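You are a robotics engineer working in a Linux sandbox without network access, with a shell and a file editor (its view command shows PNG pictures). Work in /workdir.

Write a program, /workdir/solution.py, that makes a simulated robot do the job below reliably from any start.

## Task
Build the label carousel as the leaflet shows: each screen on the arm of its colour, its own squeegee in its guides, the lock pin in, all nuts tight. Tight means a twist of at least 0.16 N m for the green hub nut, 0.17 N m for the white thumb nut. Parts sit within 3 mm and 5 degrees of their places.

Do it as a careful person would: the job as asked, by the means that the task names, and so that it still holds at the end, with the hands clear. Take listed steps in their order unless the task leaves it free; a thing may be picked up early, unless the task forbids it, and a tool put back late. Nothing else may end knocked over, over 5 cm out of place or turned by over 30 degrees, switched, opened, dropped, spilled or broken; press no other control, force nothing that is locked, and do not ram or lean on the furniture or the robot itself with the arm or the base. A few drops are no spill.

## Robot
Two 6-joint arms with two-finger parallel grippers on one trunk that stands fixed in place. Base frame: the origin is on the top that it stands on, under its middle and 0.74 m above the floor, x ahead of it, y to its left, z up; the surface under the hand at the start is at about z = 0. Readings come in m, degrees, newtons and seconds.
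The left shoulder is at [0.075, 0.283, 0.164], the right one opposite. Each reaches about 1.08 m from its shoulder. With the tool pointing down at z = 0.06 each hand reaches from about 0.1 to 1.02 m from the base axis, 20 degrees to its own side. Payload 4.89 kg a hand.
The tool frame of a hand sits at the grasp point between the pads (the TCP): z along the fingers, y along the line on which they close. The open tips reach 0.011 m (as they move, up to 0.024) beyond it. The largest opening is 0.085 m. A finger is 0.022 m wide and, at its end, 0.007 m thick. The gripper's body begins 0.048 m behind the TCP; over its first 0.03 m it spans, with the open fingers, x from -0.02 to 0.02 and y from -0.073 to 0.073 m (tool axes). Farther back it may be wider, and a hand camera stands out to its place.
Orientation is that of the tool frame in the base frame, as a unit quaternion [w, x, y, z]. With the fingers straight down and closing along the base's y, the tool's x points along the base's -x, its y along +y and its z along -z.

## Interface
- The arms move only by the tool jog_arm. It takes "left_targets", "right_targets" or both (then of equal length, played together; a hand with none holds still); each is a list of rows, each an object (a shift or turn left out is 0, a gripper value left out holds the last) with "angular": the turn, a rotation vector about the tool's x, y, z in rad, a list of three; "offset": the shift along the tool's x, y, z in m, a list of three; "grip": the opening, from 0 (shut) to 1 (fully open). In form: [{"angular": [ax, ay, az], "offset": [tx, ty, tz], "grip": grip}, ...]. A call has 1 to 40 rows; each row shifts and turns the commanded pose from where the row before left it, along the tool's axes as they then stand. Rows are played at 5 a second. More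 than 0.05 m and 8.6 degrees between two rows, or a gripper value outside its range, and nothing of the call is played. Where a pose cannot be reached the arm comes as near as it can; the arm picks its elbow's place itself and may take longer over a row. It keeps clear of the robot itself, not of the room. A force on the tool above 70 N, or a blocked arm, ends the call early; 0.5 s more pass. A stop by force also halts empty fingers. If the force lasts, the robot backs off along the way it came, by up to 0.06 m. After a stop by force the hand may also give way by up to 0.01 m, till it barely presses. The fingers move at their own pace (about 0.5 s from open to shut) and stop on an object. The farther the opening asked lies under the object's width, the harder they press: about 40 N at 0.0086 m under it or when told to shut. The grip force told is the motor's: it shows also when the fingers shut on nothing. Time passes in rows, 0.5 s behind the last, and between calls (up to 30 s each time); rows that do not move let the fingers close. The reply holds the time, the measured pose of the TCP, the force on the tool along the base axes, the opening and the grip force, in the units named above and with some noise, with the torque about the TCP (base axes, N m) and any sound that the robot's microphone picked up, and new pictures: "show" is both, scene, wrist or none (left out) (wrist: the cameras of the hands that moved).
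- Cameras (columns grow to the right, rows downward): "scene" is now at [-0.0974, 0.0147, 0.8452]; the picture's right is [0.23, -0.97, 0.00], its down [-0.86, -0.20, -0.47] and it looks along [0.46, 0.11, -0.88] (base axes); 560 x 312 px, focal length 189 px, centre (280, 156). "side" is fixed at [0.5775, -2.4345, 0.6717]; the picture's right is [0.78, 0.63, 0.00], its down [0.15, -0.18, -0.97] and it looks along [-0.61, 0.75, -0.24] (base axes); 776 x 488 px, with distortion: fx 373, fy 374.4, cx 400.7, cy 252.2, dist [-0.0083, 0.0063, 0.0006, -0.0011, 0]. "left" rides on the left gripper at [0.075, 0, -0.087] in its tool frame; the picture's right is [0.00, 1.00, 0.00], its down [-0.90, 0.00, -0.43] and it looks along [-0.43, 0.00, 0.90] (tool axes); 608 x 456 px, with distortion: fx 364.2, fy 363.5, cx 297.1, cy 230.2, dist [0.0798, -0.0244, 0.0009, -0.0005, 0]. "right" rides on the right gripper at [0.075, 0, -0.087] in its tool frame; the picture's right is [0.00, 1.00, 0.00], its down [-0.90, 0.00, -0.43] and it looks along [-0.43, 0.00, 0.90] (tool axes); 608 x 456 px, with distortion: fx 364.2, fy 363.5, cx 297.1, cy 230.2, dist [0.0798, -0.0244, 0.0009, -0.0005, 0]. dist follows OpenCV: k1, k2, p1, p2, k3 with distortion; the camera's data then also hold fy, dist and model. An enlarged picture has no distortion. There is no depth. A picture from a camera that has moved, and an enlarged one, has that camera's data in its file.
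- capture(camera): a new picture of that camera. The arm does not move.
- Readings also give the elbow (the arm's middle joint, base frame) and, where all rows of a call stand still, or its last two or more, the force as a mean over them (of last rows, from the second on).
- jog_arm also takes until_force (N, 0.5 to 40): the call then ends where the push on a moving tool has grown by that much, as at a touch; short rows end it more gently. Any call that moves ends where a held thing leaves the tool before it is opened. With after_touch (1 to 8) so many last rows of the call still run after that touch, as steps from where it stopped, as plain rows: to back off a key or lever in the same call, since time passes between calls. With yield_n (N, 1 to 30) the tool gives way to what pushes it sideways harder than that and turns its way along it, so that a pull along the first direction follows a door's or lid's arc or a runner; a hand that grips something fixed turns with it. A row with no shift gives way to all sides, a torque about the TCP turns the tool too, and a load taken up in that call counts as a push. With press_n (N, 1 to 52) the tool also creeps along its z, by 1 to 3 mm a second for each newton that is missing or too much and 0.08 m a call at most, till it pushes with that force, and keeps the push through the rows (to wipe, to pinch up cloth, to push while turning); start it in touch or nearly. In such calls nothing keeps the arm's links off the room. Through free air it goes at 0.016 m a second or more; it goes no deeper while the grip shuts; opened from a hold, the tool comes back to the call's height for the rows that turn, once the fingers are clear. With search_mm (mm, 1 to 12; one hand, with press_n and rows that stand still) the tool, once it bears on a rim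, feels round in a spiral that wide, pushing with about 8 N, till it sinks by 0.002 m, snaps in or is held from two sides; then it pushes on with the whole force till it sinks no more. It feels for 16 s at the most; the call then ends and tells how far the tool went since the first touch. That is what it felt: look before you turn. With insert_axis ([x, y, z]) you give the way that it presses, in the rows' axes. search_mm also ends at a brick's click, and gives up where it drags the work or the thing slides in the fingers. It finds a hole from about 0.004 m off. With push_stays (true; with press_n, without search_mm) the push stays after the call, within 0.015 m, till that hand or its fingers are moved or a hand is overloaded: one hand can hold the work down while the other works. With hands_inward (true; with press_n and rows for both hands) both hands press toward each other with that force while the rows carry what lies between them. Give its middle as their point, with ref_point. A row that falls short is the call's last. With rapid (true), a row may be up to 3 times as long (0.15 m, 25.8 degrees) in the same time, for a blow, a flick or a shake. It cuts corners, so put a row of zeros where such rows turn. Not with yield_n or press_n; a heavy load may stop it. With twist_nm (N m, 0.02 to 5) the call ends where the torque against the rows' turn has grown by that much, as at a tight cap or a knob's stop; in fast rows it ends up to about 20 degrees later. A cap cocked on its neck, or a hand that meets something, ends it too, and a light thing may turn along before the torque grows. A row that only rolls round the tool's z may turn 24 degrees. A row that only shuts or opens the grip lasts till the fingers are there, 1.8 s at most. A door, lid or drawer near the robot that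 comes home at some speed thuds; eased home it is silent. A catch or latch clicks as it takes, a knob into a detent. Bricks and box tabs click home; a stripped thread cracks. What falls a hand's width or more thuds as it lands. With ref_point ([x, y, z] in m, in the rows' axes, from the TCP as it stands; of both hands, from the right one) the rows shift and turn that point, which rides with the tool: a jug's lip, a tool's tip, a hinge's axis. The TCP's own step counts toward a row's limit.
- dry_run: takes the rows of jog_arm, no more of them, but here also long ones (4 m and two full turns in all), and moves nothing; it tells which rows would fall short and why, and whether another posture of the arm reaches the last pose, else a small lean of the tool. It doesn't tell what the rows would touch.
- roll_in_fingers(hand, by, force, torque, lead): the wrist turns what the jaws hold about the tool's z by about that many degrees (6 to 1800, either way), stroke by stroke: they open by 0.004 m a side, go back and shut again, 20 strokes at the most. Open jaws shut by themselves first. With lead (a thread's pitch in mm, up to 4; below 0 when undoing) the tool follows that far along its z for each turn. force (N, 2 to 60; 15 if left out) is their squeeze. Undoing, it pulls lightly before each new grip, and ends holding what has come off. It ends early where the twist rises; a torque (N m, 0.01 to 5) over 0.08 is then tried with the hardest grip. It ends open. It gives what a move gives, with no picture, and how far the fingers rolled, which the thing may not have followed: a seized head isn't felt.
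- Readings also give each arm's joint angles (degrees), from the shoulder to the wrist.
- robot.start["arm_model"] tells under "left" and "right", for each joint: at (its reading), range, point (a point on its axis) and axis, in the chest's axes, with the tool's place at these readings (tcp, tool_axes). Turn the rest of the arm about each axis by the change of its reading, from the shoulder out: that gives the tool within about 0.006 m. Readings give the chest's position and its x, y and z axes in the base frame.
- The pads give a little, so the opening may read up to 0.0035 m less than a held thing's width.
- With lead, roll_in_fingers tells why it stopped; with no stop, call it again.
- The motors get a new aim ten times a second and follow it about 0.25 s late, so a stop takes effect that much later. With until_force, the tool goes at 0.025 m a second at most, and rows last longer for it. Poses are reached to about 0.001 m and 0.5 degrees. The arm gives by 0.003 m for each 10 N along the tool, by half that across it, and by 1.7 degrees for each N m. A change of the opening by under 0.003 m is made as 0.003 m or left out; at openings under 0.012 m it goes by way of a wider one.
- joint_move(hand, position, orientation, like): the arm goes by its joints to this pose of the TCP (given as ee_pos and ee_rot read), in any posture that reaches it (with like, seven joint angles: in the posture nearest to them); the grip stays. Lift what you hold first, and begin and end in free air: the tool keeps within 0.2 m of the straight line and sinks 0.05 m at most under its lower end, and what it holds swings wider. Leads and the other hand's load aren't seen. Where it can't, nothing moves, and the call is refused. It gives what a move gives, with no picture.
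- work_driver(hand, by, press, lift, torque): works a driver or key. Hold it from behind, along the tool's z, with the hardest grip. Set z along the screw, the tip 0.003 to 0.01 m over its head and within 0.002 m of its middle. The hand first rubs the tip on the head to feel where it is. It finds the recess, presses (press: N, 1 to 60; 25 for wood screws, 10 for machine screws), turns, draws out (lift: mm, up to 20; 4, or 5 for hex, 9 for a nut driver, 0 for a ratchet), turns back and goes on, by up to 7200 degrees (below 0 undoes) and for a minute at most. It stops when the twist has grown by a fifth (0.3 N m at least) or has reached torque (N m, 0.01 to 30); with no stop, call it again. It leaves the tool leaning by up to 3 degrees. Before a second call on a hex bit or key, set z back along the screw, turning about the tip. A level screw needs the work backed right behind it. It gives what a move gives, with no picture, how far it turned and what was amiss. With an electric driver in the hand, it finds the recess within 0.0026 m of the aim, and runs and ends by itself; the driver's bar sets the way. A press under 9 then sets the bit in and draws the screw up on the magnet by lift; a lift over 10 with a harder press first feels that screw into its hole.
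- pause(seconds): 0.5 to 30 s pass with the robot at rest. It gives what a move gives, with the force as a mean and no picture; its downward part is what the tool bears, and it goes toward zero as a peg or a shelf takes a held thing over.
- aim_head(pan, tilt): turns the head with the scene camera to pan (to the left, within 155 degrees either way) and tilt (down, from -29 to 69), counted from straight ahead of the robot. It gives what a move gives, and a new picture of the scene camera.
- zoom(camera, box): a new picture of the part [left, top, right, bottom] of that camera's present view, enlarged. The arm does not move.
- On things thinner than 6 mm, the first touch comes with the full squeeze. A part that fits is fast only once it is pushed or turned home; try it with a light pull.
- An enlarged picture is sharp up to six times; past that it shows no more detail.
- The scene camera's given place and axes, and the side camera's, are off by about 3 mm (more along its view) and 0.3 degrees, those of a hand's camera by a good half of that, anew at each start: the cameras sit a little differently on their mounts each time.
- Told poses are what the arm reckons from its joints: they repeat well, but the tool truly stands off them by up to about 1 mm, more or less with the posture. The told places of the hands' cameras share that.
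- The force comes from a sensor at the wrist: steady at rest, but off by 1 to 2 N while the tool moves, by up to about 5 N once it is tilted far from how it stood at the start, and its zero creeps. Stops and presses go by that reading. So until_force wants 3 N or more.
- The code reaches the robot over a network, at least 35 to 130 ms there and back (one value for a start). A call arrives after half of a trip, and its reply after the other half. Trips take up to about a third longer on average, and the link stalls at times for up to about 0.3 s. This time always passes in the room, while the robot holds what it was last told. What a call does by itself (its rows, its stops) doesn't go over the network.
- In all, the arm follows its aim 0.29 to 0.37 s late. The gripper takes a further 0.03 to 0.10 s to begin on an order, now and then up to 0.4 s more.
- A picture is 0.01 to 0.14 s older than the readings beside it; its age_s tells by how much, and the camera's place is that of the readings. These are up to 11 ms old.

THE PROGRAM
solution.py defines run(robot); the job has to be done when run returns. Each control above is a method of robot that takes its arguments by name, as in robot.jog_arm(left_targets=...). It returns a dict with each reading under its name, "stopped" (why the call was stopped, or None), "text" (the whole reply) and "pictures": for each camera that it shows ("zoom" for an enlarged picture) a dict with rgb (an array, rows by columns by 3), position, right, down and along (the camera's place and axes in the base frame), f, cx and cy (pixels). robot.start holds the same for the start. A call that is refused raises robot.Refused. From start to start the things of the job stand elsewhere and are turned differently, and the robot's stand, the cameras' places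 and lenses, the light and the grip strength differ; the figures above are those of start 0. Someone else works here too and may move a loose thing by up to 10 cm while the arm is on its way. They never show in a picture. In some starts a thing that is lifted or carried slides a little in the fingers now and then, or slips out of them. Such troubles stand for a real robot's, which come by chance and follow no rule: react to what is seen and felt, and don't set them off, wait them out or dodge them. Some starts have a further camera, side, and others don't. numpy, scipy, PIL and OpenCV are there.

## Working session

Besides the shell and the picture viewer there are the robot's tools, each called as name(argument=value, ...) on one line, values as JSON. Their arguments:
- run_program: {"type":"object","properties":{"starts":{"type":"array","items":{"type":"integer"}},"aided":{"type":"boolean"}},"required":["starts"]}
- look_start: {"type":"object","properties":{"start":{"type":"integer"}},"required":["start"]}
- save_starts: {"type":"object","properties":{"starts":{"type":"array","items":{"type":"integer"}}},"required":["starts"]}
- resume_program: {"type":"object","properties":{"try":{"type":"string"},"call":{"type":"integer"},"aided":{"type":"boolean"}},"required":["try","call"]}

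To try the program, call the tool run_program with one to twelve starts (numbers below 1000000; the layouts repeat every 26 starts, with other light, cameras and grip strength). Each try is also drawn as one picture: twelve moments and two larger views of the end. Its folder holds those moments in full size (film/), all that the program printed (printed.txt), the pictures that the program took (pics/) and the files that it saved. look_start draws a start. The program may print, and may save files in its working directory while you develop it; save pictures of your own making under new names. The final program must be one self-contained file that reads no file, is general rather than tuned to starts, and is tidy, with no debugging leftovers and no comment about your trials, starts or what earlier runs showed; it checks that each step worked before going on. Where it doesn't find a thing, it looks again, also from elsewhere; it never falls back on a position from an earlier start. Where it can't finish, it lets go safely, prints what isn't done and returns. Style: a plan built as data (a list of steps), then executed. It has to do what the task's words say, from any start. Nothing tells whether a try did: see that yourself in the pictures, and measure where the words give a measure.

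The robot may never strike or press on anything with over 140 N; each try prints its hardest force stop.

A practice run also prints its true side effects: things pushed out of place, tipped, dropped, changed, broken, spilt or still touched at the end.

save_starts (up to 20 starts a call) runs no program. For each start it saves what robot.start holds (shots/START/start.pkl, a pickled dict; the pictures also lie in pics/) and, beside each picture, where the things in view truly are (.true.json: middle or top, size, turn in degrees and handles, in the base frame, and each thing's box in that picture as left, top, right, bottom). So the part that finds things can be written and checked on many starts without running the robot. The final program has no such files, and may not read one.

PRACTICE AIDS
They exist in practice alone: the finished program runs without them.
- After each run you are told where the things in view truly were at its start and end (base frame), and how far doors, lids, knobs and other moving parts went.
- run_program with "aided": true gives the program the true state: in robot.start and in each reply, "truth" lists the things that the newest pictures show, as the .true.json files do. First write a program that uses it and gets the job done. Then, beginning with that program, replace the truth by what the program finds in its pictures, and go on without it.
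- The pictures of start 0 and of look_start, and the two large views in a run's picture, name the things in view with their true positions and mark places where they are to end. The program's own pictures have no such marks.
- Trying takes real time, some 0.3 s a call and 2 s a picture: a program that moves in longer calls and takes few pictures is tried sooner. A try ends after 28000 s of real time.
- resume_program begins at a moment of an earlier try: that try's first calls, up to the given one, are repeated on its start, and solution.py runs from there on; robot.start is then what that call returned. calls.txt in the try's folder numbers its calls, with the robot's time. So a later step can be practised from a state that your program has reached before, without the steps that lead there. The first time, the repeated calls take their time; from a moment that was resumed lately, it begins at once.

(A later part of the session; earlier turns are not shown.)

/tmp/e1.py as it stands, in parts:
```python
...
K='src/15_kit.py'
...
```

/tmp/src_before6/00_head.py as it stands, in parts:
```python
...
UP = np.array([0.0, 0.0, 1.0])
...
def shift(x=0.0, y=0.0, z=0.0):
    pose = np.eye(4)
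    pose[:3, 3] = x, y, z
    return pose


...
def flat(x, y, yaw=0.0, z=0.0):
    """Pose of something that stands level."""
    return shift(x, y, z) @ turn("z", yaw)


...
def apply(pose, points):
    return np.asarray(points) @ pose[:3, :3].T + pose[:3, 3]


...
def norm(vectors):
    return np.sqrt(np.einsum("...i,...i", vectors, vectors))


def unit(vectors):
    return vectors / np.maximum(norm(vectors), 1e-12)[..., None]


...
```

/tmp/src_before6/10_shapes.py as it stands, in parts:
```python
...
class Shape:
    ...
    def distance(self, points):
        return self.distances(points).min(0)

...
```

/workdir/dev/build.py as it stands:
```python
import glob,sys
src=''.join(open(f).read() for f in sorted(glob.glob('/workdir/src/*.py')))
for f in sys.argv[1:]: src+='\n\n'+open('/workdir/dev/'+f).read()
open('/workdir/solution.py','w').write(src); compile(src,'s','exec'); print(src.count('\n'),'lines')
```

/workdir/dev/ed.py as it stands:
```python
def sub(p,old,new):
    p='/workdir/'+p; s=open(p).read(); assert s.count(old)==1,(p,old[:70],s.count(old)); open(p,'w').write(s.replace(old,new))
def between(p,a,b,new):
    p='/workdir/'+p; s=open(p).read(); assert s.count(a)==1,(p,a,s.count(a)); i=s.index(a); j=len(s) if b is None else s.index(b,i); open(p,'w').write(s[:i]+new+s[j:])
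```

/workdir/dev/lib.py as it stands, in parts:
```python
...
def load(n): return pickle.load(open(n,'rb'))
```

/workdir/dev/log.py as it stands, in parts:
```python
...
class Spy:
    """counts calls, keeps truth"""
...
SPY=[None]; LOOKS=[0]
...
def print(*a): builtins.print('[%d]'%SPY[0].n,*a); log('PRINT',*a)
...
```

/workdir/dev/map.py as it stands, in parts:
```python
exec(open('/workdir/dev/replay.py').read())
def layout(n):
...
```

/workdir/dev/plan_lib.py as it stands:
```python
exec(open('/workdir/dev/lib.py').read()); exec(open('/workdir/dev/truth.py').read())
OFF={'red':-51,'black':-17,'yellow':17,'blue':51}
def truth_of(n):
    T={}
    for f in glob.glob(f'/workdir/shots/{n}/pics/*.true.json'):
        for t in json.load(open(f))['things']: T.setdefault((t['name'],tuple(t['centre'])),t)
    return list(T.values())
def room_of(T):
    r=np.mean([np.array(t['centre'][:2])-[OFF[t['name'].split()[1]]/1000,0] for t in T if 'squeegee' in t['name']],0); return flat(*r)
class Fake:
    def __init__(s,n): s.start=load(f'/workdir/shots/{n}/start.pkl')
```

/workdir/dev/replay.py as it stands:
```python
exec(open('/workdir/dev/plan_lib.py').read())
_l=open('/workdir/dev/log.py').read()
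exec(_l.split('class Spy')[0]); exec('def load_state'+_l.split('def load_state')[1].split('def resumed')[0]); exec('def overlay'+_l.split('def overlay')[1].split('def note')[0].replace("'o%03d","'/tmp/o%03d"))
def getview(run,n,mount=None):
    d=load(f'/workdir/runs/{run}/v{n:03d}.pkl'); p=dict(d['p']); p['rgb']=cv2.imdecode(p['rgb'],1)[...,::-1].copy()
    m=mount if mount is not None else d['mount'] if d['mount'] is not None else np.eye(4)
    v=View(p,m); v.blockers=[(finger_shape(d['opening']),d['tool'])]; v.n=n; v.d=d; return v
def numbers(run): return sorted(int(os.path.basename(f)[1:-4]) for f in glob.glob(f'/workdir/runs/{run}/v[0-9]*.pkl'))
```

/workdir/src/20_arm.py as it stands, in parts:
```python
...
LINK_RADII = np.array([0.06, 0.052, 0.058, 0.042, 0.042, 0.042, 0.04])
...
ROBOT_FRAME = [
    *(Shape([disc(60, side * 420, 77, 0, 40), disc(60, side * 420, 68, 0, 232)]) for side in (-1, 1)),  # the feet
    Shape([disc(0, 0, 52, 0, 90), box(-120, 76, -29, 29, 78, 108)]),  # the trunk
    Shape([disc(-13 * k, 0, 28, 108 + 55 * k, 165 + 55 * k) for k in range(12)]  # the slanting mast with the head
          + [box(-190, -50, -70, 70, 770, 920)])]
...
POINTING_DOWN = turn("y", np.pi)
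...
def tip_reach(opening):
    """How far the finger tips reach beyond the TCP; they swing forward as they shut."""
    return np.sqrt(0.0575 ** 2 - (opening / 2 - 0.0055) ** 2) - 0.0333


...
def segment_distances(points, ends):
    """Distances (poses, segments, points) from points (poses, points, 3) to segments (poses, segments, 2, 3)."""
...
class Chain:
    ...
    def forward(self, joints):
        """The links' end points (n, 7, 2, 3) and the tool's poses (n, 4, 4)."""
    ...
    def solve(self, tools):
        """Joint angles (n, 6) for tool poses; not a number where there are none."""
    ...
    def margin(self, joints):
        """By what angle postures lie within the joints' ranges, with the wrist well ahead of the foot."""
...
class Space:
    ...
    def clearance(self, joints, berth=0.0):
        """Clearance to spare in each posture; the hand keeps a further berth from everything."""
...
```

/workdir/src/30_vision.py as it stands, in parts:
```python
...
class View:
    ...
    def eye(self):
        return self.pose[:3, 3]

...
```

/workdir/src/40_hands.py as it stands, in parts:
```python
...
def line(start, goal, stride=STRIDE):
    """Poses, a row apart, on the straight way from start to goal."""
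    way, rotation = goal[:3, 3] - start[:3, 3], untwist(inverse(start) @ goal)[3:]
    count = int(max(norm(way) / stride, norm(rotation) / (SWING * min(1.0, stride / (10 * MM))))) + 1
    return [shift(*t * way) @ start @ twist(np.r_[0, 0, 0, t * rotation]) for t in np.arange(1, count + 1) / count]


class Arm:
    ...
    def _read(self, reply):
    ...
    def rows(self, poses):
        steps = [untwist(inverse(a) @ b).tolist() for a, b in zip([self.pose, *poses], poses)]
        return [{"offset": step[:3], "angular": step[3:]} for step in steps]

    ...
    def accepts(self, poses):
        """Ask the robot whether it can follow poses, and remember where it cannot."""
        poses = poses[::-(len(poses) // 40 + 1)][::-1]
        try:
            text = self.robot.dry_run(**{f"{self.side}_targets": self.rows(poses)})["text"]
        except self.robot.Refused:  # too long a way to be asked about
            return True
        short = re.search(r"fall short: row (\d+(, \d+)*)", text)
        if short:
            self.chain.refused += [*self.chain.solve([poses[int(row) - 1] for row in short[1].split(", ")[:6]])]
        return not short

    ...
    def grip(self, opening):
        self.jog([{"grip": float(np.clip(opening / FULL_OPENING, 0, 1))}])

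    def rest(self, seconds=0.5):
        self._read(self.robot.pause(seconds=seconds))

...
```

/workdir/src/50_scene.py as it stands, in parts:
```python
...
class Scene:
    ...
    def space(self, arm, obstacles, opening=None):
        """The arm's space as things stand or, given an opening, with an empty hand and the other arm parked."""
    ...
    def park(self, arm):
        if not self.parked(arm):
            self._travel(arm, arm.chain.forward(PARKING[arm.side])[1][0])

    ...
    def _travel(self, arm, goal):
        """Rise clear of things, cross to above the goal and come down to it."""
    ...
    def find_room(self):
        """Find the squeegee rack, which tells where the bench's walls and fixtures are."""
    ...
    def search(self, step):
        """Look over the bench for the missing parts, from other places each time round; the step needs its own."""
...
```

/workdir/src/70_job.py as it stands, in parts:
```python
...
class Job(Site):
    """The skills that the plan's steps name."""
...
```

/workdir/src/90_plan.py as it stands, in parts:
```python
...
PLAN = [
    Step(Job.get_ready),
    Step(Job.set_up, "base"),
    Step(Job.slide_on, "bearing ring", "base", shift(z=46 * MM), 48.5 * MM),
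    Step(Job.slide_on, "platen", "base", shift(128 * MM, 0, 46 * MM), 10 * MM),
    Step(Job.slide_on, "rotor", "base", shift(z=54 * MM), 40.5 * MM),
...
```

View /tmp/m.png

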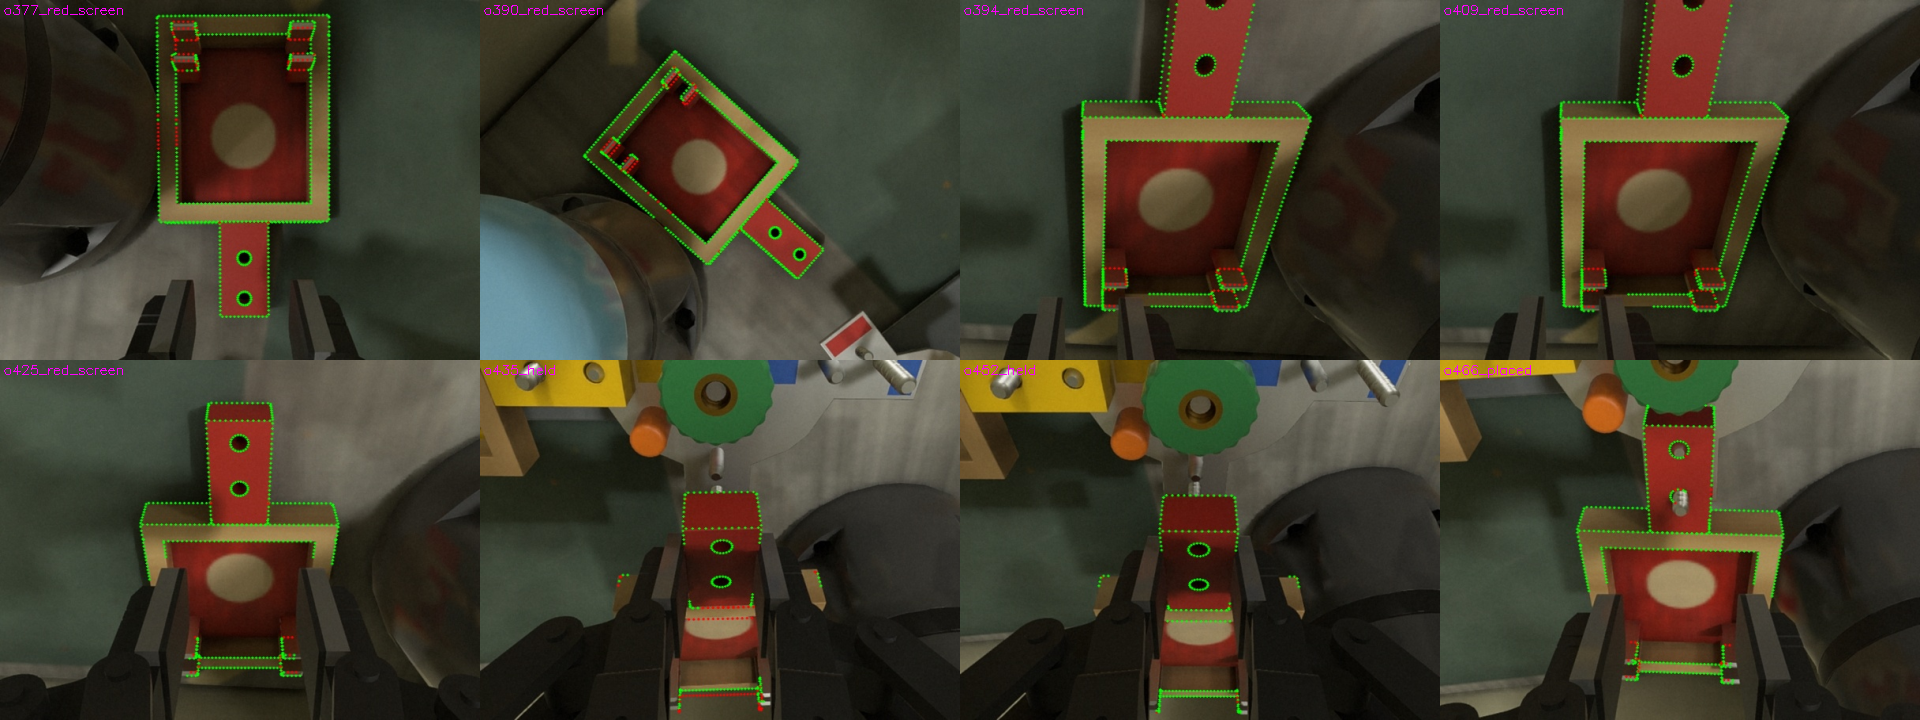

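```bash
cd /workdir
cat > dev/x.py <<'E'
def run(robot):
    robot=SPY[0]=Spy(robot); job=Job(robot,PLAN)
    arm,left=job.arms; arm.grip(0); arm.rest(); left._read(robot.last)
    rng=np.random.default_rng(1); out=[]
    L=left.chain.forward(left.joints)[0][0]; foot=np.array([0.06,0.42,0])
    segs=[np.array([foot,foot+0.1*UP]),np.array([foot+0.1*UP,foot+0.2*UP]),*L]
    sp=job.space(arm,[]); tip=tip_reach(0)
    body=np.vstack([sp.hand[sp.hand[:,2]<-0.03]])
    allsegs=np.array(segs)[None]; rad=np.r_[0.09,0.07,LINK_RADII]
    for k,want in zip(range(9),(70,25,110,50,60,45,45,45,30)):
        got=0
        for trial in range(6000):
            if got>=want: break
            t=np.clip(rng.uniform(-0.3,1.3),0,1); p=segs[k][0]*(1-t)+segs[k][1]*t; u=unit(rng.normal(size=3)); ax=unit(segs[k][1]-segs[k][0])
            if 0<t<1: u=unit(u-ax*(u@ax))
            elif (u@ax)*(t-0.5)<0: u=-u
            if k==0 and (p+u*0.08)[2]<-0.01: continue
            rs=np.linspace(rad[k]+0.05,rad[k]-0.016,34); pts=p+rs[:,None]*u
            d=segment_distances(pts[None,[0,25]],allsegs)[0]-rad[:,None]
            if (d.min(0)<d[k]-0.002).any(): continue
            z=unit(-u+0.35*rng.normal(size=3)); x=unit(np.cross(z,rng.normal(size=3))); R=np.eye(4); R[:3,:3]=np.c_[x,np.cross(z,x),z]
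            if z@-u<0.75: continue
            poses=[shift(*q-tip*z)@R for q in pts]; q=arm.chain.solve(poses)
            if not np.isfinite(q).all() or arm.chain.margin(q).min()<0.05: continue
            links,tools=arm.chain.forward(q[25]); tt=sp.along[:,None]
            P_=np.vstack([links[0,sp.link,0]*(1-tt)+links[0,sp.link,1]*tt,apply(tools[0],body[:,:3])]); r_=np.r_[LINK_RADII[sp.link],body[:,3]]
            if (segment_distances(P_[None],allsegs)[0]-rad[:,None]-r_).min()<0.03: continue
            keep=np.r_[sp.link,np.full(len(body),7)]>1
            if min((sh.distance(P_)-r_)[keep].min() for sh in ROBOT_FRAME[2:])<0.04: continue
            lead=list(arm.chain.forward(np.linspace(arm.joints,q[0],7)[1:])[1])
            try: text=robot._r.dry_run(right_targets=arm.rows(lead+poses))['text']
            except robot.Refused as e: continue
            out.append((k,pts,q,R,text)); got+=1
    pickle.dump((out,left.joints,arm.opening),open('probe.pkl','wb')); print(len(out),Counter(o[0] for o in out))
E
python dev/build.py log.py x.py
```

```text
2124 lines
```

run_program(starts=[0])

```text
start 0: the program ran to its end; ended at 62 s after 458 calls; force stops 0; side effects: none; picture: runs/022_start0/film.png
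truly, at the start (base frame, m): carousel base middle [0.339, 0.26, 0.047], turned -90.0 degrees; white platen middle [0.379, 0.152, 0.006], turned -81.0 degrees; four-armed rotor middle [0.4, 0.498, 0.017], turned -90.0 degrees; white collar middle [0.621, -0.036, 0.004], turned 137.0 degrees; yellow screen middle [0.523, 0.124, 0.014], turned 3.0 degrees; small yellow squeegee middle [0.517, -0.019, 0.033], turned -90.0 degrees; red screen middle [0.27, 0.367, 0.014], turned 90.0 degrees; small red squeegee middle [0.449, -0.019, 0.033], turned -90.0 degrees; blue screen middle [0.528, 0.404, 0.014], turned 179.0 degrees; small blue squeegee middle [0.551, -0.019, 0.033], turned -90.0 degrees; black screen middle [0.275, 0.117, 0.014], turned 0.0 degrees; small black squeegee middle [0.483, -0.019, 0.033], turned -90.0 degrees; orange lock pin middle [0.556, 0.262, 0.007], turned 24.0 degrees; green hub nut middle [0.14, 0.128, 0.008], turned 28.0 degrees; white thumb nut middle [0.54, -0.114, 0.008], turned 53.0 degrees; carousel leaflet middle [0.692, 0.26, 0.133], turned -90.0 degrees
truly, at the end (base frame, m): carousel base middle [0.339, 0.26, 0.047], turned -90.0 degrees; white platen middle [0.379, 0.152, 0.006], turned -81.0 degrees; four-armed rotor middle [0.4, 0.498, 0.017], turned -90.0 degrees; white collar middle [0.621, -0.036, 0.004], turned 137.0 degrees; yellow screen middle [0.523, 0.124, 0.014], turned 3.0 degrees; small yellow squeegee middle [0.517, -0.019, 0.033], turned -90.0 degrees; red screen middle [0.27, 0.367, 0.014], turned 90.0 degrees; small red squeegee middle [0.449, -0.019, 0.033], turned -90.0 degrees; blue screen middle [0.528, 0.404, 0.014], turned 179.0 degrees; small blue squeegee middle [0.551, -0.019, 0.033], turned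 -90.0 degrees; black screen middle [0.275, 0.117, 0.014], turned 0.0 degrees; small black squeegee middle [0.483, -0.019, 0.033], turned -90.0 degrees; orange lock pin middle [0.556, 0.262, 0.007], turned 24.0 degrees; green hub nut middle [0.14, 0.128, 0.008], turned 28.0 degrees; white thumb nut middle [0.54, -0.114, 0.008], turned 53.0 degrees; carousel leaflet middle [0.692, 0.26, 0.133], turned -90.0 degrees
[2] 456 Counter({2: 110, 4: 60, 0: 59, 3: 50, 5: 45, 6: 45, 7: 45, 8: 30, 1: 12})
```

```bash
cd /workdir && cat > /tmp/p4.py <<'E'
exec(open('/workdir/dev/replay.py').read())
import matplotlib
E
cat > /tmp/p4.py <<'E'
exec(open('/workdir/dev/replay.py').read())
job=Job(Fake(0),PLAN); arm,left=job.arms
out,lj,op=load('/workdir/runs/022_start0/probe.pkl')
L=left.chain.forward(lj)[0][0]; foot=np.array([0.06,0.42,0])
segs=[np.array([foot,foot+0.1*UP]),np.array([foot+0.1*UP,foot+0.2*UP]),*L]
cloud=[]
for k,pts,q,R,text in out:
    m=re.search(r"fall short: row (\d+(, \d+)*)",text)
    rows=[int(x)-7 for x in m[1].split(', ')] if m else []
    why=re.search(r'would meet ([^;]*)',text)
    if any(r<=0 for r in rows): cloud.append((k,None,'lead')); continue
    i=rows[0] if rows else None
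    cloud.append((k,pts[-1] if i is None else (pts[i]+pts[i-1])/2,'none' if i is None else why[1] if why else '?',R[:3,2]))
print(Counter((c[0],c[2]) for c in cloud))
pickle.dump((cloud,segs),open('/tmp/cloud.pkl','wb'))
W=600; im=np.full((3*400,3*W,3),255,np.uint8); rad=np.r_[0.077,0.068,LINK_RADII]
for k in range(9):
    a,b=segs[k]; ax=unit(b-a); ln=norm(b-a); sc=min(2400,(W-20)/(ln+0.24)); ox,oy=(k%3)*W+int(0.12*sc),(k//3)*400+380
    def px(s,r): return int(ox+s*sc),int(oy-r*2400)
    for r in np.arange(0,0.131,0.01): cv2.line(im,px(-0.11,r),px(ln+0.11,r),(225,225,225)); cv2.putText(im,'%d'%round(r*1e3),px(-0.115,r),0,0.35,(0,0,0))
    an=np.linspace(0,np.pi/2,20); pl=[px(-rad[k]*np.cos(t),rad[k]*np.sin(t)) for t in an]+[px(ln+rad[k]*np.sin(t),rad[k]*np.cos(t)) for t in an]; cv2.polylines(im,[np.array(pl)],False,(0,160,0),1)
    cv2.putText(im,'seg %d len %.0f'%(k,ln*1e3),((k%3)*W+200,(k//3)*400+30),0,0.6,(0,0,0))
    for c in cloud:
        if c[0]==k and c[1] is not None:
            s=(c[1]-a)@ax; r=norm(c[1]-a-s*ax); cv2.circle(im,px(s,r),3,{'none':(180,180,180),"the robot's body":(255,0,0)}.get(c[2],(0,0,255)),-1)
cv2.imwrite('/tmp/m.png',im)
E
python /tmp/p4.py
```

```text
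Counter({(2, 'the other arm'): 75, (4, 'the other arm'): 55, (3, 'the other arm'): 46, (7, 'the other arm'): 44, (6, 'the other arm'): 42, (5, 'lead'): 39, (2, 'lead'): 35, (0, 'lead'): 29, (0, "the robot's body"): 22, (8, 'none'): 18, (1, 'lead'): 12, (8, 'the other arm'): 12, (0, 'none'): 6, (5, 'the other arm'): 6, (4, 'lead'): 5, (3, 'lead'): 4, (6, 'lead'): 3, (0, 'the other arm'): 2, (7, 'lead'): 1})
```

View /tmp/m.png

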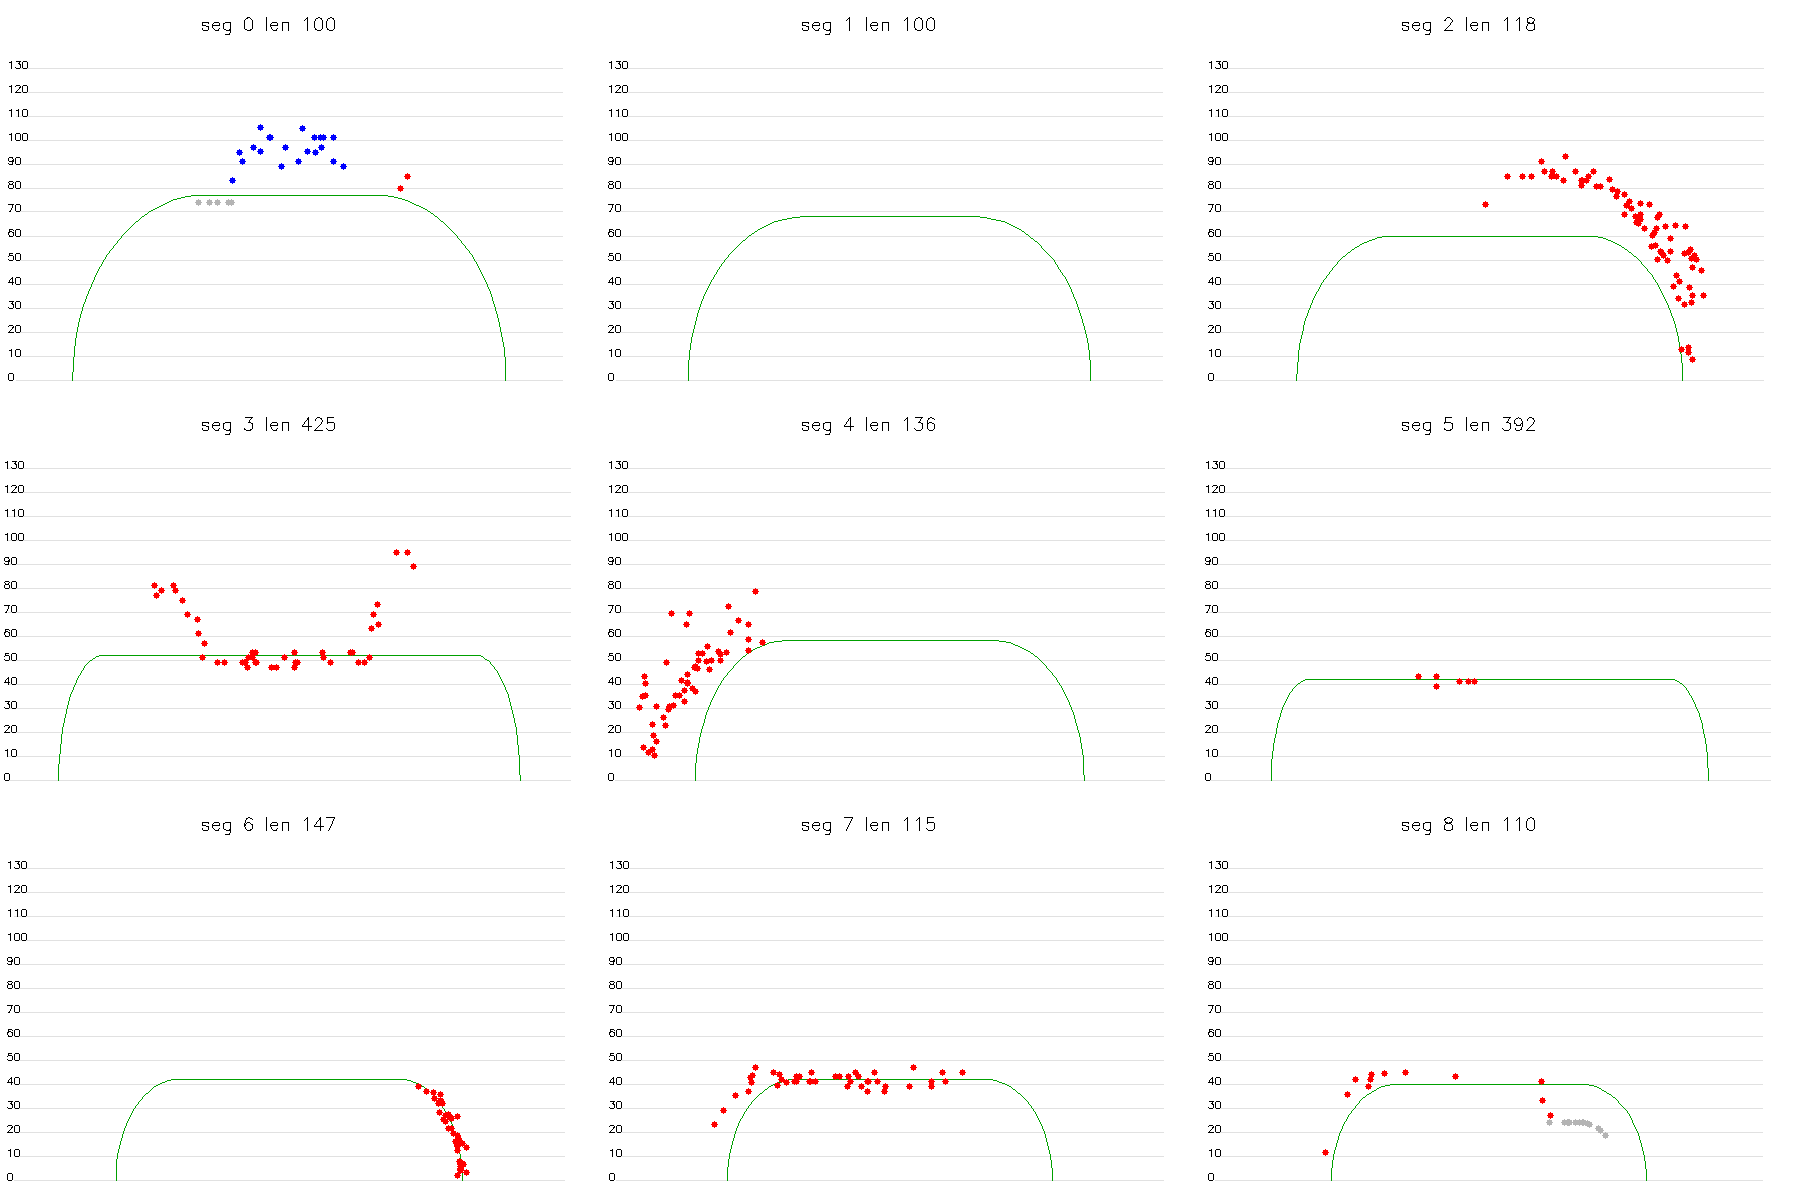

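```bash
cd /workdir && cat > /tmp/p5.py <<'E'
exec(open('/workdir/dev/replay.py').read())
from scipy.optimize import least_squares
cloud,segs=load('/tmp/cloud.pkl')
sh,el=segs[3]; a=unit(el-sh); side=unit(segs[4][1]-segs[4][0]); n=np.cross(a,side)
F=np.c_[a,side,n]
pts=np.array([c[1] for c in cloud if c[0] in (2,3,4) and c[2]=='the other arm']); loc=(pts-sh)@F*1e3
print('forearm dir',unit(segs[5][1]-segs[5][0])@F)
im=np.full((900,1600,3),255,np.uint8)
def panel(ox,oy,i,j,sel,c0,lab):
    for g in range(-140,141,20):
        cv2.line(im,(ox+g*2,oy-200),(ox+g*2,oy+200),(230,230,230) if g else (150,150,150)); 
        if abs(g)<=100: cv2.line(im,(ox-280,oy+g*2),(ox+280,oy+g*2),(230,230,230) if g else (150,150,150))
    k=3-i-j
    for p in loc[sel]-c0:
        t=np.clip((p[k]+90)/180,0,1); cv2.circle(im,(int(ox+2*p[i]),int(oy-2*p[j])),3,(255*(1-t),60,255*t),-1)
    cv2.putText(im,lab,(ox-270,oy-185),0,0.5,(0,0,0))
E_=loc[:,0]>280; S_=loc[:,0]<140
for r,(sel,c0,nm) in enumerate(((E_,np.array([425,0,0]),'elbow'),(S_,np.zeros(3),'shoulder'))):
    panel(280,220+r*450,0,1,sel,c0,nm+' along/side'); panel(800,220+r*450,0,2,sel,c0,nm+' along/n'); panel(1320,220+r*450,1,2,sel,c0,nm+' side/n')
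cv2.imwrite('/tmp/m.png',im)
def cap(p,x):
    A,B=x[:3],x[3:6]; d=B-A; t=np.clip((p-A)@d/(d@d),0,1); return norm(p-A-t[:,None]*d)-x[6]
for nm,sel,x0 in (('shoulder',loc[:,0]<95,[0,80,0,0,0,0,80]),('elbow',loc[:,0]>310,[400,0,0,425,100,0,70])):
    r=least_squares(lambda x:cap(loc[sel],x),x0,loss='soft_l1'); print(nm,r.x.round(),np.percentile(r.fun,[0,10,50,90,100]).round())
E
python /tmp/p5.py
```

```text
forearm dir [-0.32  0.   -0.95]
shoulder [ -4.  70.  43.  11.  16.  27. 117.] [-17.  -7.   0.   5.  13.]
elbow [391. -19.   4. 395. 106.   7.  93.] [-3. -3. -0.  2.  6.]
```

View /tmp/m.png

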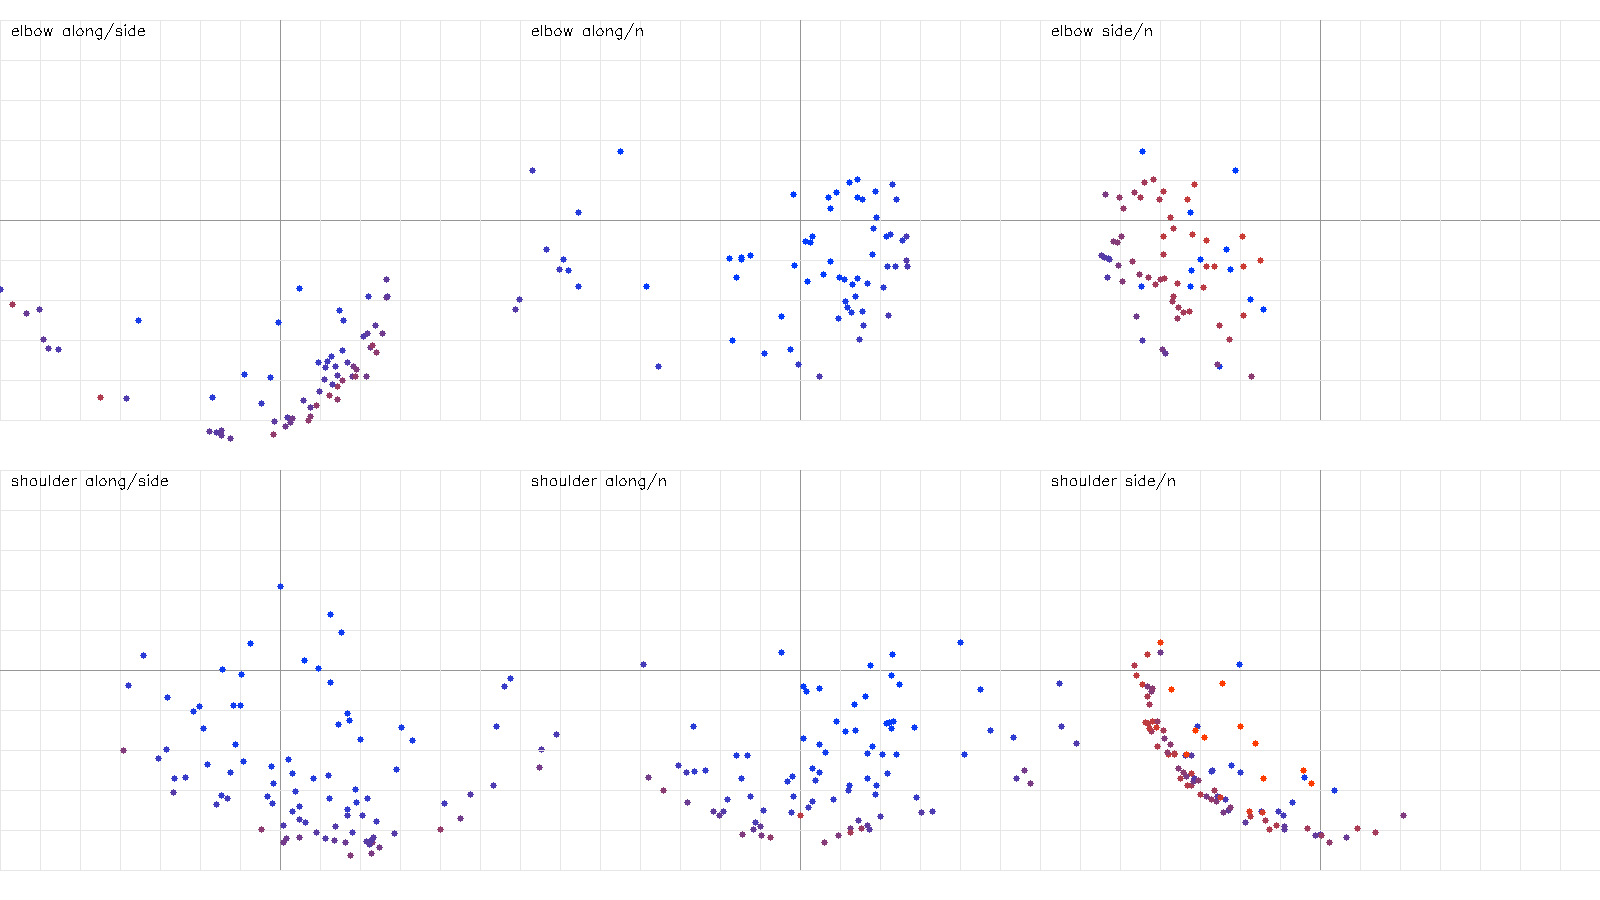

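```bash
cd /workdir && cat > /tmp/p6.py <<'E'
exec(open('/workdir/dev/replay.py').read())
out,lj,op=load('/workdir/runs/022_start0/probe.pkl')
c=Counter()
for k,pts,q,R,text in out:
    m=re.search(r"fall short: row (\d+(, \d+)*)",text)
    rows=[int(x) for x in m[1].split(', ')] if m else []
    if any(r<=7 for r in rows): c[(k,rows[0],len(rows)>30,re.search(r'\(row \d+: ([^;]*)',text)[1][-25:])]+=1
for k in sorted(c): print(k,c[k])
E
python /tmp/p6.py
python - <<'E'
exec(open('/workdir/dev/ed.py').read())
sub('dev/x.py','''    arm,left=job.arms; arm.grip(0); arm.rest(); left._read(robot.last)''','''    arm,left=job.arms; arm.grip(0); job.find_room(); job.park(left); job._travel(arm,flat(0.45,0.05,0,0.35)@POINTING_DOWN); arm.rest(); left._read(robot.last)''')
sub('dev/x.py','(70,25,110,50,60,45,45,45,30)','(50,70,30,30,150,80,50,20,0)')
sub('dev/x.py','''            lead=list(arm.chain.forward(np.linspace(arm.joints,q[0],7)[1:])[1])
''','''            if sp.clearance(np.linspace(arm.joints,q[0],7)[1:5]).min()<0: continue
            lead=list(arm.chain.forward(np.linspace(arm.joints,q[0],7)[1:])[1])
''')
sub('dev/x.py','rs=np.linspace(rad[k]+0.05,rad[k]-0.016,34)','rs=np.linspace(rad[k]+0.07,rad[k]-0.012,34)')
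sub('dev/x.py','range(6000)','range(12000)')
E
python dev/build.py log.py x.py
```

```text
(0, 4, True, ' would meet the other arm') 1
(0, 5, False, ' would meet the other arm') 1
(0, 5, True, ' would meet the other arm') 26
(0, 6, True, ' would meet the other arm') 1
(1, 5, True, ' would meet the other arm') 11
(1, 6, True, ' would meet the other arm') 1
(2, 5, True, ' would meet the other arm') 23
(2, 6, True, ' would meet the other arm') 12
(3, 5, True, ' would meet the other arm') 1
(3, 6, True, ' would meet the other arm') 3
(4, 6, True, ' would meet the other arm') 5
(5, 4, True, ' would meet the other arm') 8
(5, 5, False, ' would meet the other arm') 2
(5, 5, True, ' would meet the other arm') 29
(6, 4, True, ' would meet the other arm') 2
(6, 5, True, ' would meet the other arm') 1
(7, 5, True, ' would meet the other arm') 1
2125 lines
```

run_program(starts=[0])

```text
start 0: the program ran to its end; ended at 80 s after 465 calls; force stops 0; side effects: none; picture: runs/023_start0/film.png
truly, at the start (base frame, m): carousel base middle [0.339, 0.26, 0.047], turned -90.0 degrees; white platen middle [0.379, 0.152, 0.006], turned -81.0 degrees; four-armed rotor middle [0.4, 0.498, 0.017], turned -90.0 degrees; white collar middle [0.621, -0.036, 0.004], turned 137.0 degrees; yellow screen middle [0.523, 0.124, 0.014], turned 3.0 degrees; small yellow squeegee middle [0.517, -0.019, 0.033], turned -90.0 degrees; red screen middle [0.27, 0.367, 0.014], turned 90.0 degrees; small red squeegee middle [0.449, -0.019, 0.033], turned -90.0 degrees; blue screen middle [0.528, 0.404, 0.014], turned 179.0 degrees; small blue squeegee middle [0.551, -0.019, 0.033], turned -90.0 degrees; black screen middle [0.275, 0.117, 0.014], turned 0.0 degrees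; small black squeegee middle [0.483, -0.019, 0.033], turned -90.0 degrees; orange lock pin middle [0.556, 0.262, 0.007], turned 24.0 degrees; green hub nut middle [0.14, 0.128, 0.008], turned 28.0 degrees; white thumb nut middle [0.54, -0.114, 0.008], turned 53.0 degrees; carousel leaflet middle [0.692, 0.26, 0.133], turned -90.0 degrees
truly, at the end (base frame, m): carousel base middle [0.339, 0.26, 0.047], turned -90.0 degrees; white platen middle [0.379, 0.152, 0.006], turned -81.0 degrees; brass bearing ring middle [0.366, 0.036, 0.004], turned 55.0 degrees; four-armed rotor middle [0.4, 0.498, 0.017], turned -90.0 degrees; white collar middle [0.621, -0.036, 0.004], turned 137.0 degrees; yellow screen middle [0.523, 0.124, 0.014], turned 3.0 degrees; small yellow squeegee middle [0.517, -0.019, 0.033], turned -90.0 degrees; red screen middle [0.27, 0.367, 0.014], turned 90.0 degrees; small red squeegee middle [0.449, -0.019, 0.033], turned -90.0 degrees; blue screen middle [0.528, 0.404, 0.014], turned 179.0 degrees; small blue squeegee middle [0.551, -0.019, 0.033], turned -90.0 degrees; black screen middle [0.275, 0.117, 0.014], turned 0.0 degrees; small black squeegee middle [0.483, -0.019, 0.033], turned -90.0 degrees; orange lock pin middle [0.556, 0.262, 0.007], turned 24.0 degrees; green hub nut middle [0.14, 0.128, 0.008], turned 28.0 degrees; white thumb nut middle [0.54, -0.114, 0.008], turned 53.0 degrees
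[9] 456 Counter({4: 150, 5: 80, 1: 70, 0: 50, 6: 50, 3: 30, 2: 20, 7: 6})
```

```bash
cd /workdir && cp /tmp/cloud.pkl /tmp/cloud1.pkl && sed -i 's/022_start0/023_start0/' /tmp/p4.py && python /tmp/p4.py && cat > /tmp/p5.py <<'E'
exec(open('/workdir/dev/replay.py').read())
from scipy.optimize import least_squares
loc=[];fore=[]
for f in ('/tmp/cloud1.pkl','/tmp/cloud.pkl'):
    cloud,segs=load(f)
    sh,el=segs[3]; a=unit(el-sh); side=unit(segs[4][1]-segs[4][0]); n=np.cross(a,side); F=np.c_[a,side,n]
    pts=np.array([c[1] for c in cloud if c[0] in (2,3,4,5) and c[2]=='the other arm']); loc.append((pts-sh)@F*1e3)
    b=unit(segs[5][1]-segs[5][0]); fore.append((pts-segs[5][0])@np.c_[b,side,np.cross(b,side)]*1e3)
loc=np.vstack(loc); fore=np.vstack(fore)
def cap(p,A,B,r):
    A,B=np.array(A),np.array(B); d=B-A+1e-9; t=np.clip((p-A)@d/(d@d),0,1); return norm(p-A-t[:,None]*d)-r
def model(x):
    return np.min([cap(loc,[x[0],x[1],0],[x[2],x[1],0],x[3]),cap(loc,[0,0,0],[425,0,0],x[4]),cap(loc,[x[5],x[6],0],[x[7],x[6],0],x[8]),
       cap(fore,[x[9],x[10],0],[x[11],x[12],0],x[13]),cap(fore,[0,0,0],[392,0,0],x[14])],0)
r=least_squares(model,[0,0,30,82,50,380,-15,395,88,10,-10,40,-10,60,42],loss='soft_l1'); print(r.x.round(),np.percentile(r.fun,[0,5,50,95,100]).round(1))
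for i in np.argsort(-r.fun)[:12]: print(loc[i].round(),fore[i].round(),r.fun[i].round(1))
E
python /tmp/p5.py
```

```text
Counter({(4, 'the other arm'): 148, (5, 'the other arm'): 79, (1, 'the other arm'): 57, (6, 'the other arm'): 50, (3, 'the other arm'): 30, (0, "the robot's body"): 29, (2, 'the other arm'): 20, (1, 'none'): 13, (0, 'none'): 12, (0, 'the other arm'): 9, (7, 'the other arm'): 6, (4, 'lead'): 2, (5, 'lead'): 1})
[ -4.  -1.  49.  84.  50. 393.  -3. 393. 101.   0. -14.  57. -15.  67.  44.] [-17.1  -7.8  -0.2  11.9  37.7]
[ 477.    3. -110.] [  93. -128.  -79.] 37.7
[473.  50. -95.] [ 83. -81. -67.] 30.8
[ 11.  75. -81.] [-345.  -56. -243.] 27.2
[478.  28. -90.] [  85. -103.  -60.] 26.8
[ -1.  76. -79.] [-356.  -55. -247.] 26.7
[ 692.  145. -194.] [323.  14. -67.] 24.2
[ 684.  139. -188.] [313.   8. -66.] 21.7
[ 737.  150. -210.] [371.  19. -63.] 21.7
[ 778.  141. -226.] [414.  10. -61.] 21.7
[ 704.  164. -189.] [332.  33. -57.] 21.7
[ 782.  143. -226.] [419.  12. -59.] 21.7
[ 789.  136. -226.] [425.   5. -57.] 21.7
```

View /tmp/m.png

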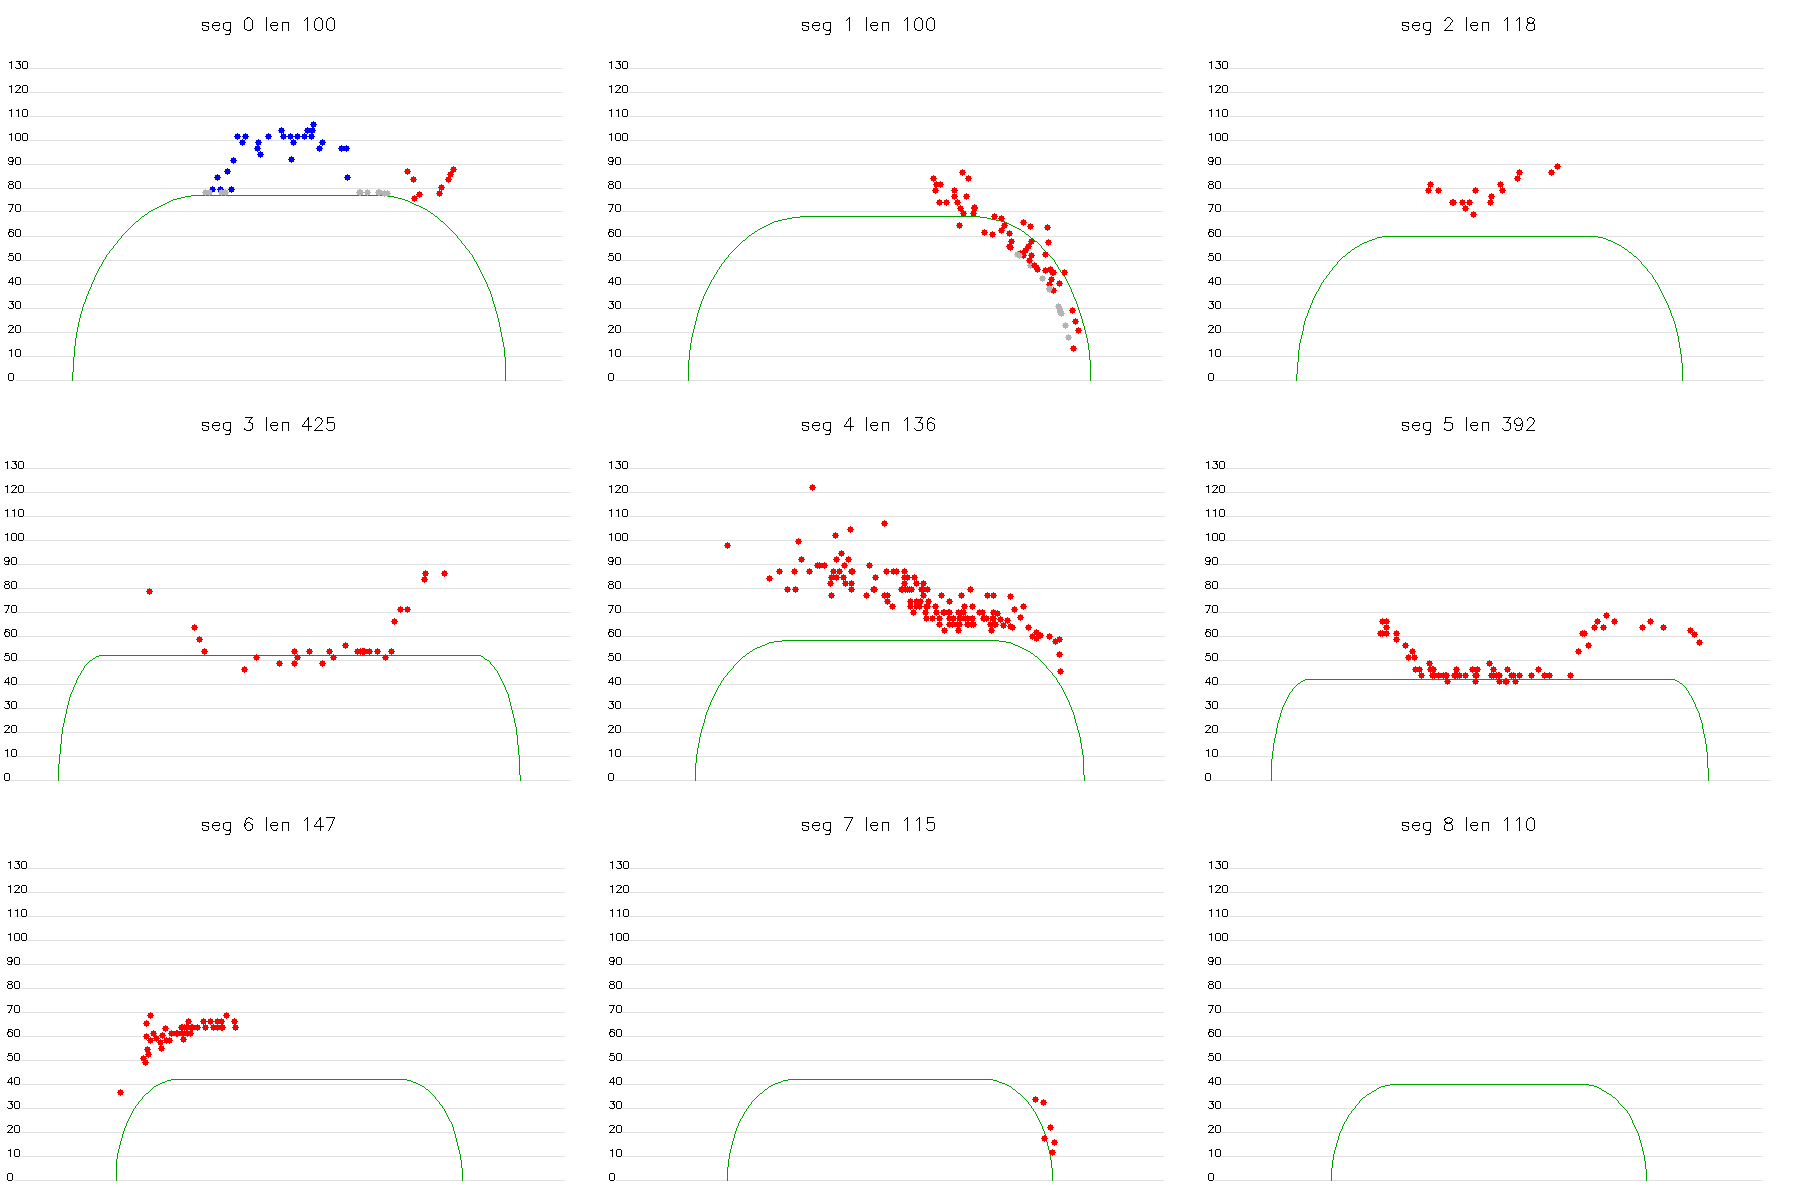

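```bash
cd /workdir && cat > /tmp/p5.py <<'E'
exec(open('/workdir/dev/replay.py').read())
from scipy.optimize import least_squares
loc=[];fore=[];K=[];W=[]
for f in ('/tmp/cloud1.pkl','/tmp/cloud.pkl'):
    cloud,segs=load(f)
    sh,el=segs[3]; a=unit(el-sh); side=unit(segs[4][1]-segs[4][0]); n=np.cross(a,side); F=np.c_[a,side,n]
    C=[c for c in cloud if c[0] in (1,2,3,4,5,6) and c[2]=='the other arm']
    pts=np.array([c[1] for c in C]); loc.append((pts-sh)@F*1e3); K+=[c[0] for c in C]; W.append(pts)
    b=unit(segs[5][1]-segs[5][0]); fore.append((pts-segs[5][0])@np.c_[b,side,np.cross(b,side)]*1e3)
loc=np.vstack(loc); fore=np.vstack(fore); K=np.array(K); W=np.vstack(W)*1e3
def cap(p,A,B,r):
    A,B=np.array(A),np.array(B); d=B-A+1e-9; t=np.clip((p-A)@d/(d@d),0,1); return norm(p-A-t[:,None]*d)-r
def parts(x):
    return np.array([cap(loc,[0,138,0],[0,0,0],x[0]),cap(loc,[x[1],0,0],[x[2],0,0],x[3]),cap(loc,[0,0,0],[425,0,0],x[4]),cap(loc,[x[5],x[6],0],[x[7],x[8],0],x[9]),
       cap(loc,[425,0,0],[425,x[10],0],x[11]),cap(fore,[0,x[12],0],[x[13],x[12],0],x[14]),cap(fore,[0,0,0],[392,0,0],x[15]),cap(fore,[x[16],0,0],[x[17],0,0],x[18]),cap(fore,[392,x[19],0],[392,x[20],0],x[21]),
       cap(fore,[392,20,0],[392,-127,0],42),cap(W,[60,420,120],[60,420,x[22]],x[23])])
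def model(x):
    d=parts(x).min(0); return np.where(d>0,3*d,d)
r=least_squares(model,[72,0,40,82,50,375,-10,400,10,88,115,67,-5,50,65,42,320,390,62,0,-20,62,175,72],loss='soft_l1',f_scale=4); print(r.x.round())
D=parts(r.x); d=D.min(0); print(np.percentile(d,[0,5,50,95,100]).round(1))
for j in range(len(D)):
    s=D.argmin(0)==j
    if s.any(): print(j,s.sum(),np.percentile(d[s],[0,10,50,90,100]).round(1))
for i in np.argsort(-d)[:8]: print(K[i],loc[i].round(),fore[i].round(),d[i].round(1))
E
python /tmp/p5.py
```

```text
[ 82.  -5.  49.  87.  53. 513. 123. 388. -22.  91. 107.  69.  -7.  71.  66.  45. 329. 391.  68.  12. -20.  60. 194.  70.]
[-25.4 -10.1  -1.8   3.2  29.9]
0 31 [-12.4  -9.9  -3.9   1.5   7.6]
1 97 [-8.9 -5.6 -2.1  1.7  6.1]
2 47 [-6.7 -4.9 -1.9  0.8  3.3]
3 171 [-25.4 -13.6  -2.9   2.3  29.9]
4 29 [-6.9 -4.4 -1.9  1.   8. ]
5 34 [-7.3 -4.5 -1.   0.8  2.3]
6 52 [-6.3 -4.2 -1.7  0.8  3.3]
7 65 [-6.7 -4.4 -2.   1.1  6. ]
8 1 [0. 0. 0. 0. 0.]
9 42 [-3.  -2.8 -1.   2.8  5. ]
10 39 [-8.3 -7.4 -3.6  4.1 10.3]
4 [ 477.    3. -110.] [  93. -128.  -79.] 29.9
4 [469.  -6. -89.] [  76. -137.  -64.] 11.2
1 [ 76. 101. -56.] [-296.  -30. -194.] 10.3
4 [373.  86. -57.] [-24. -45. -73.] 8.0
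1 [ 28. 125. -85.] [-328.   -6. -240.] 7.6
4 [466.  18. -93.] [  76. -113.  -68.] 7.5
4 [372.  75. -63.] [-22. -56. -79.] 6.7
2 [ 35. -93.   2.] [ 121. -224. -371.] 6.1
```

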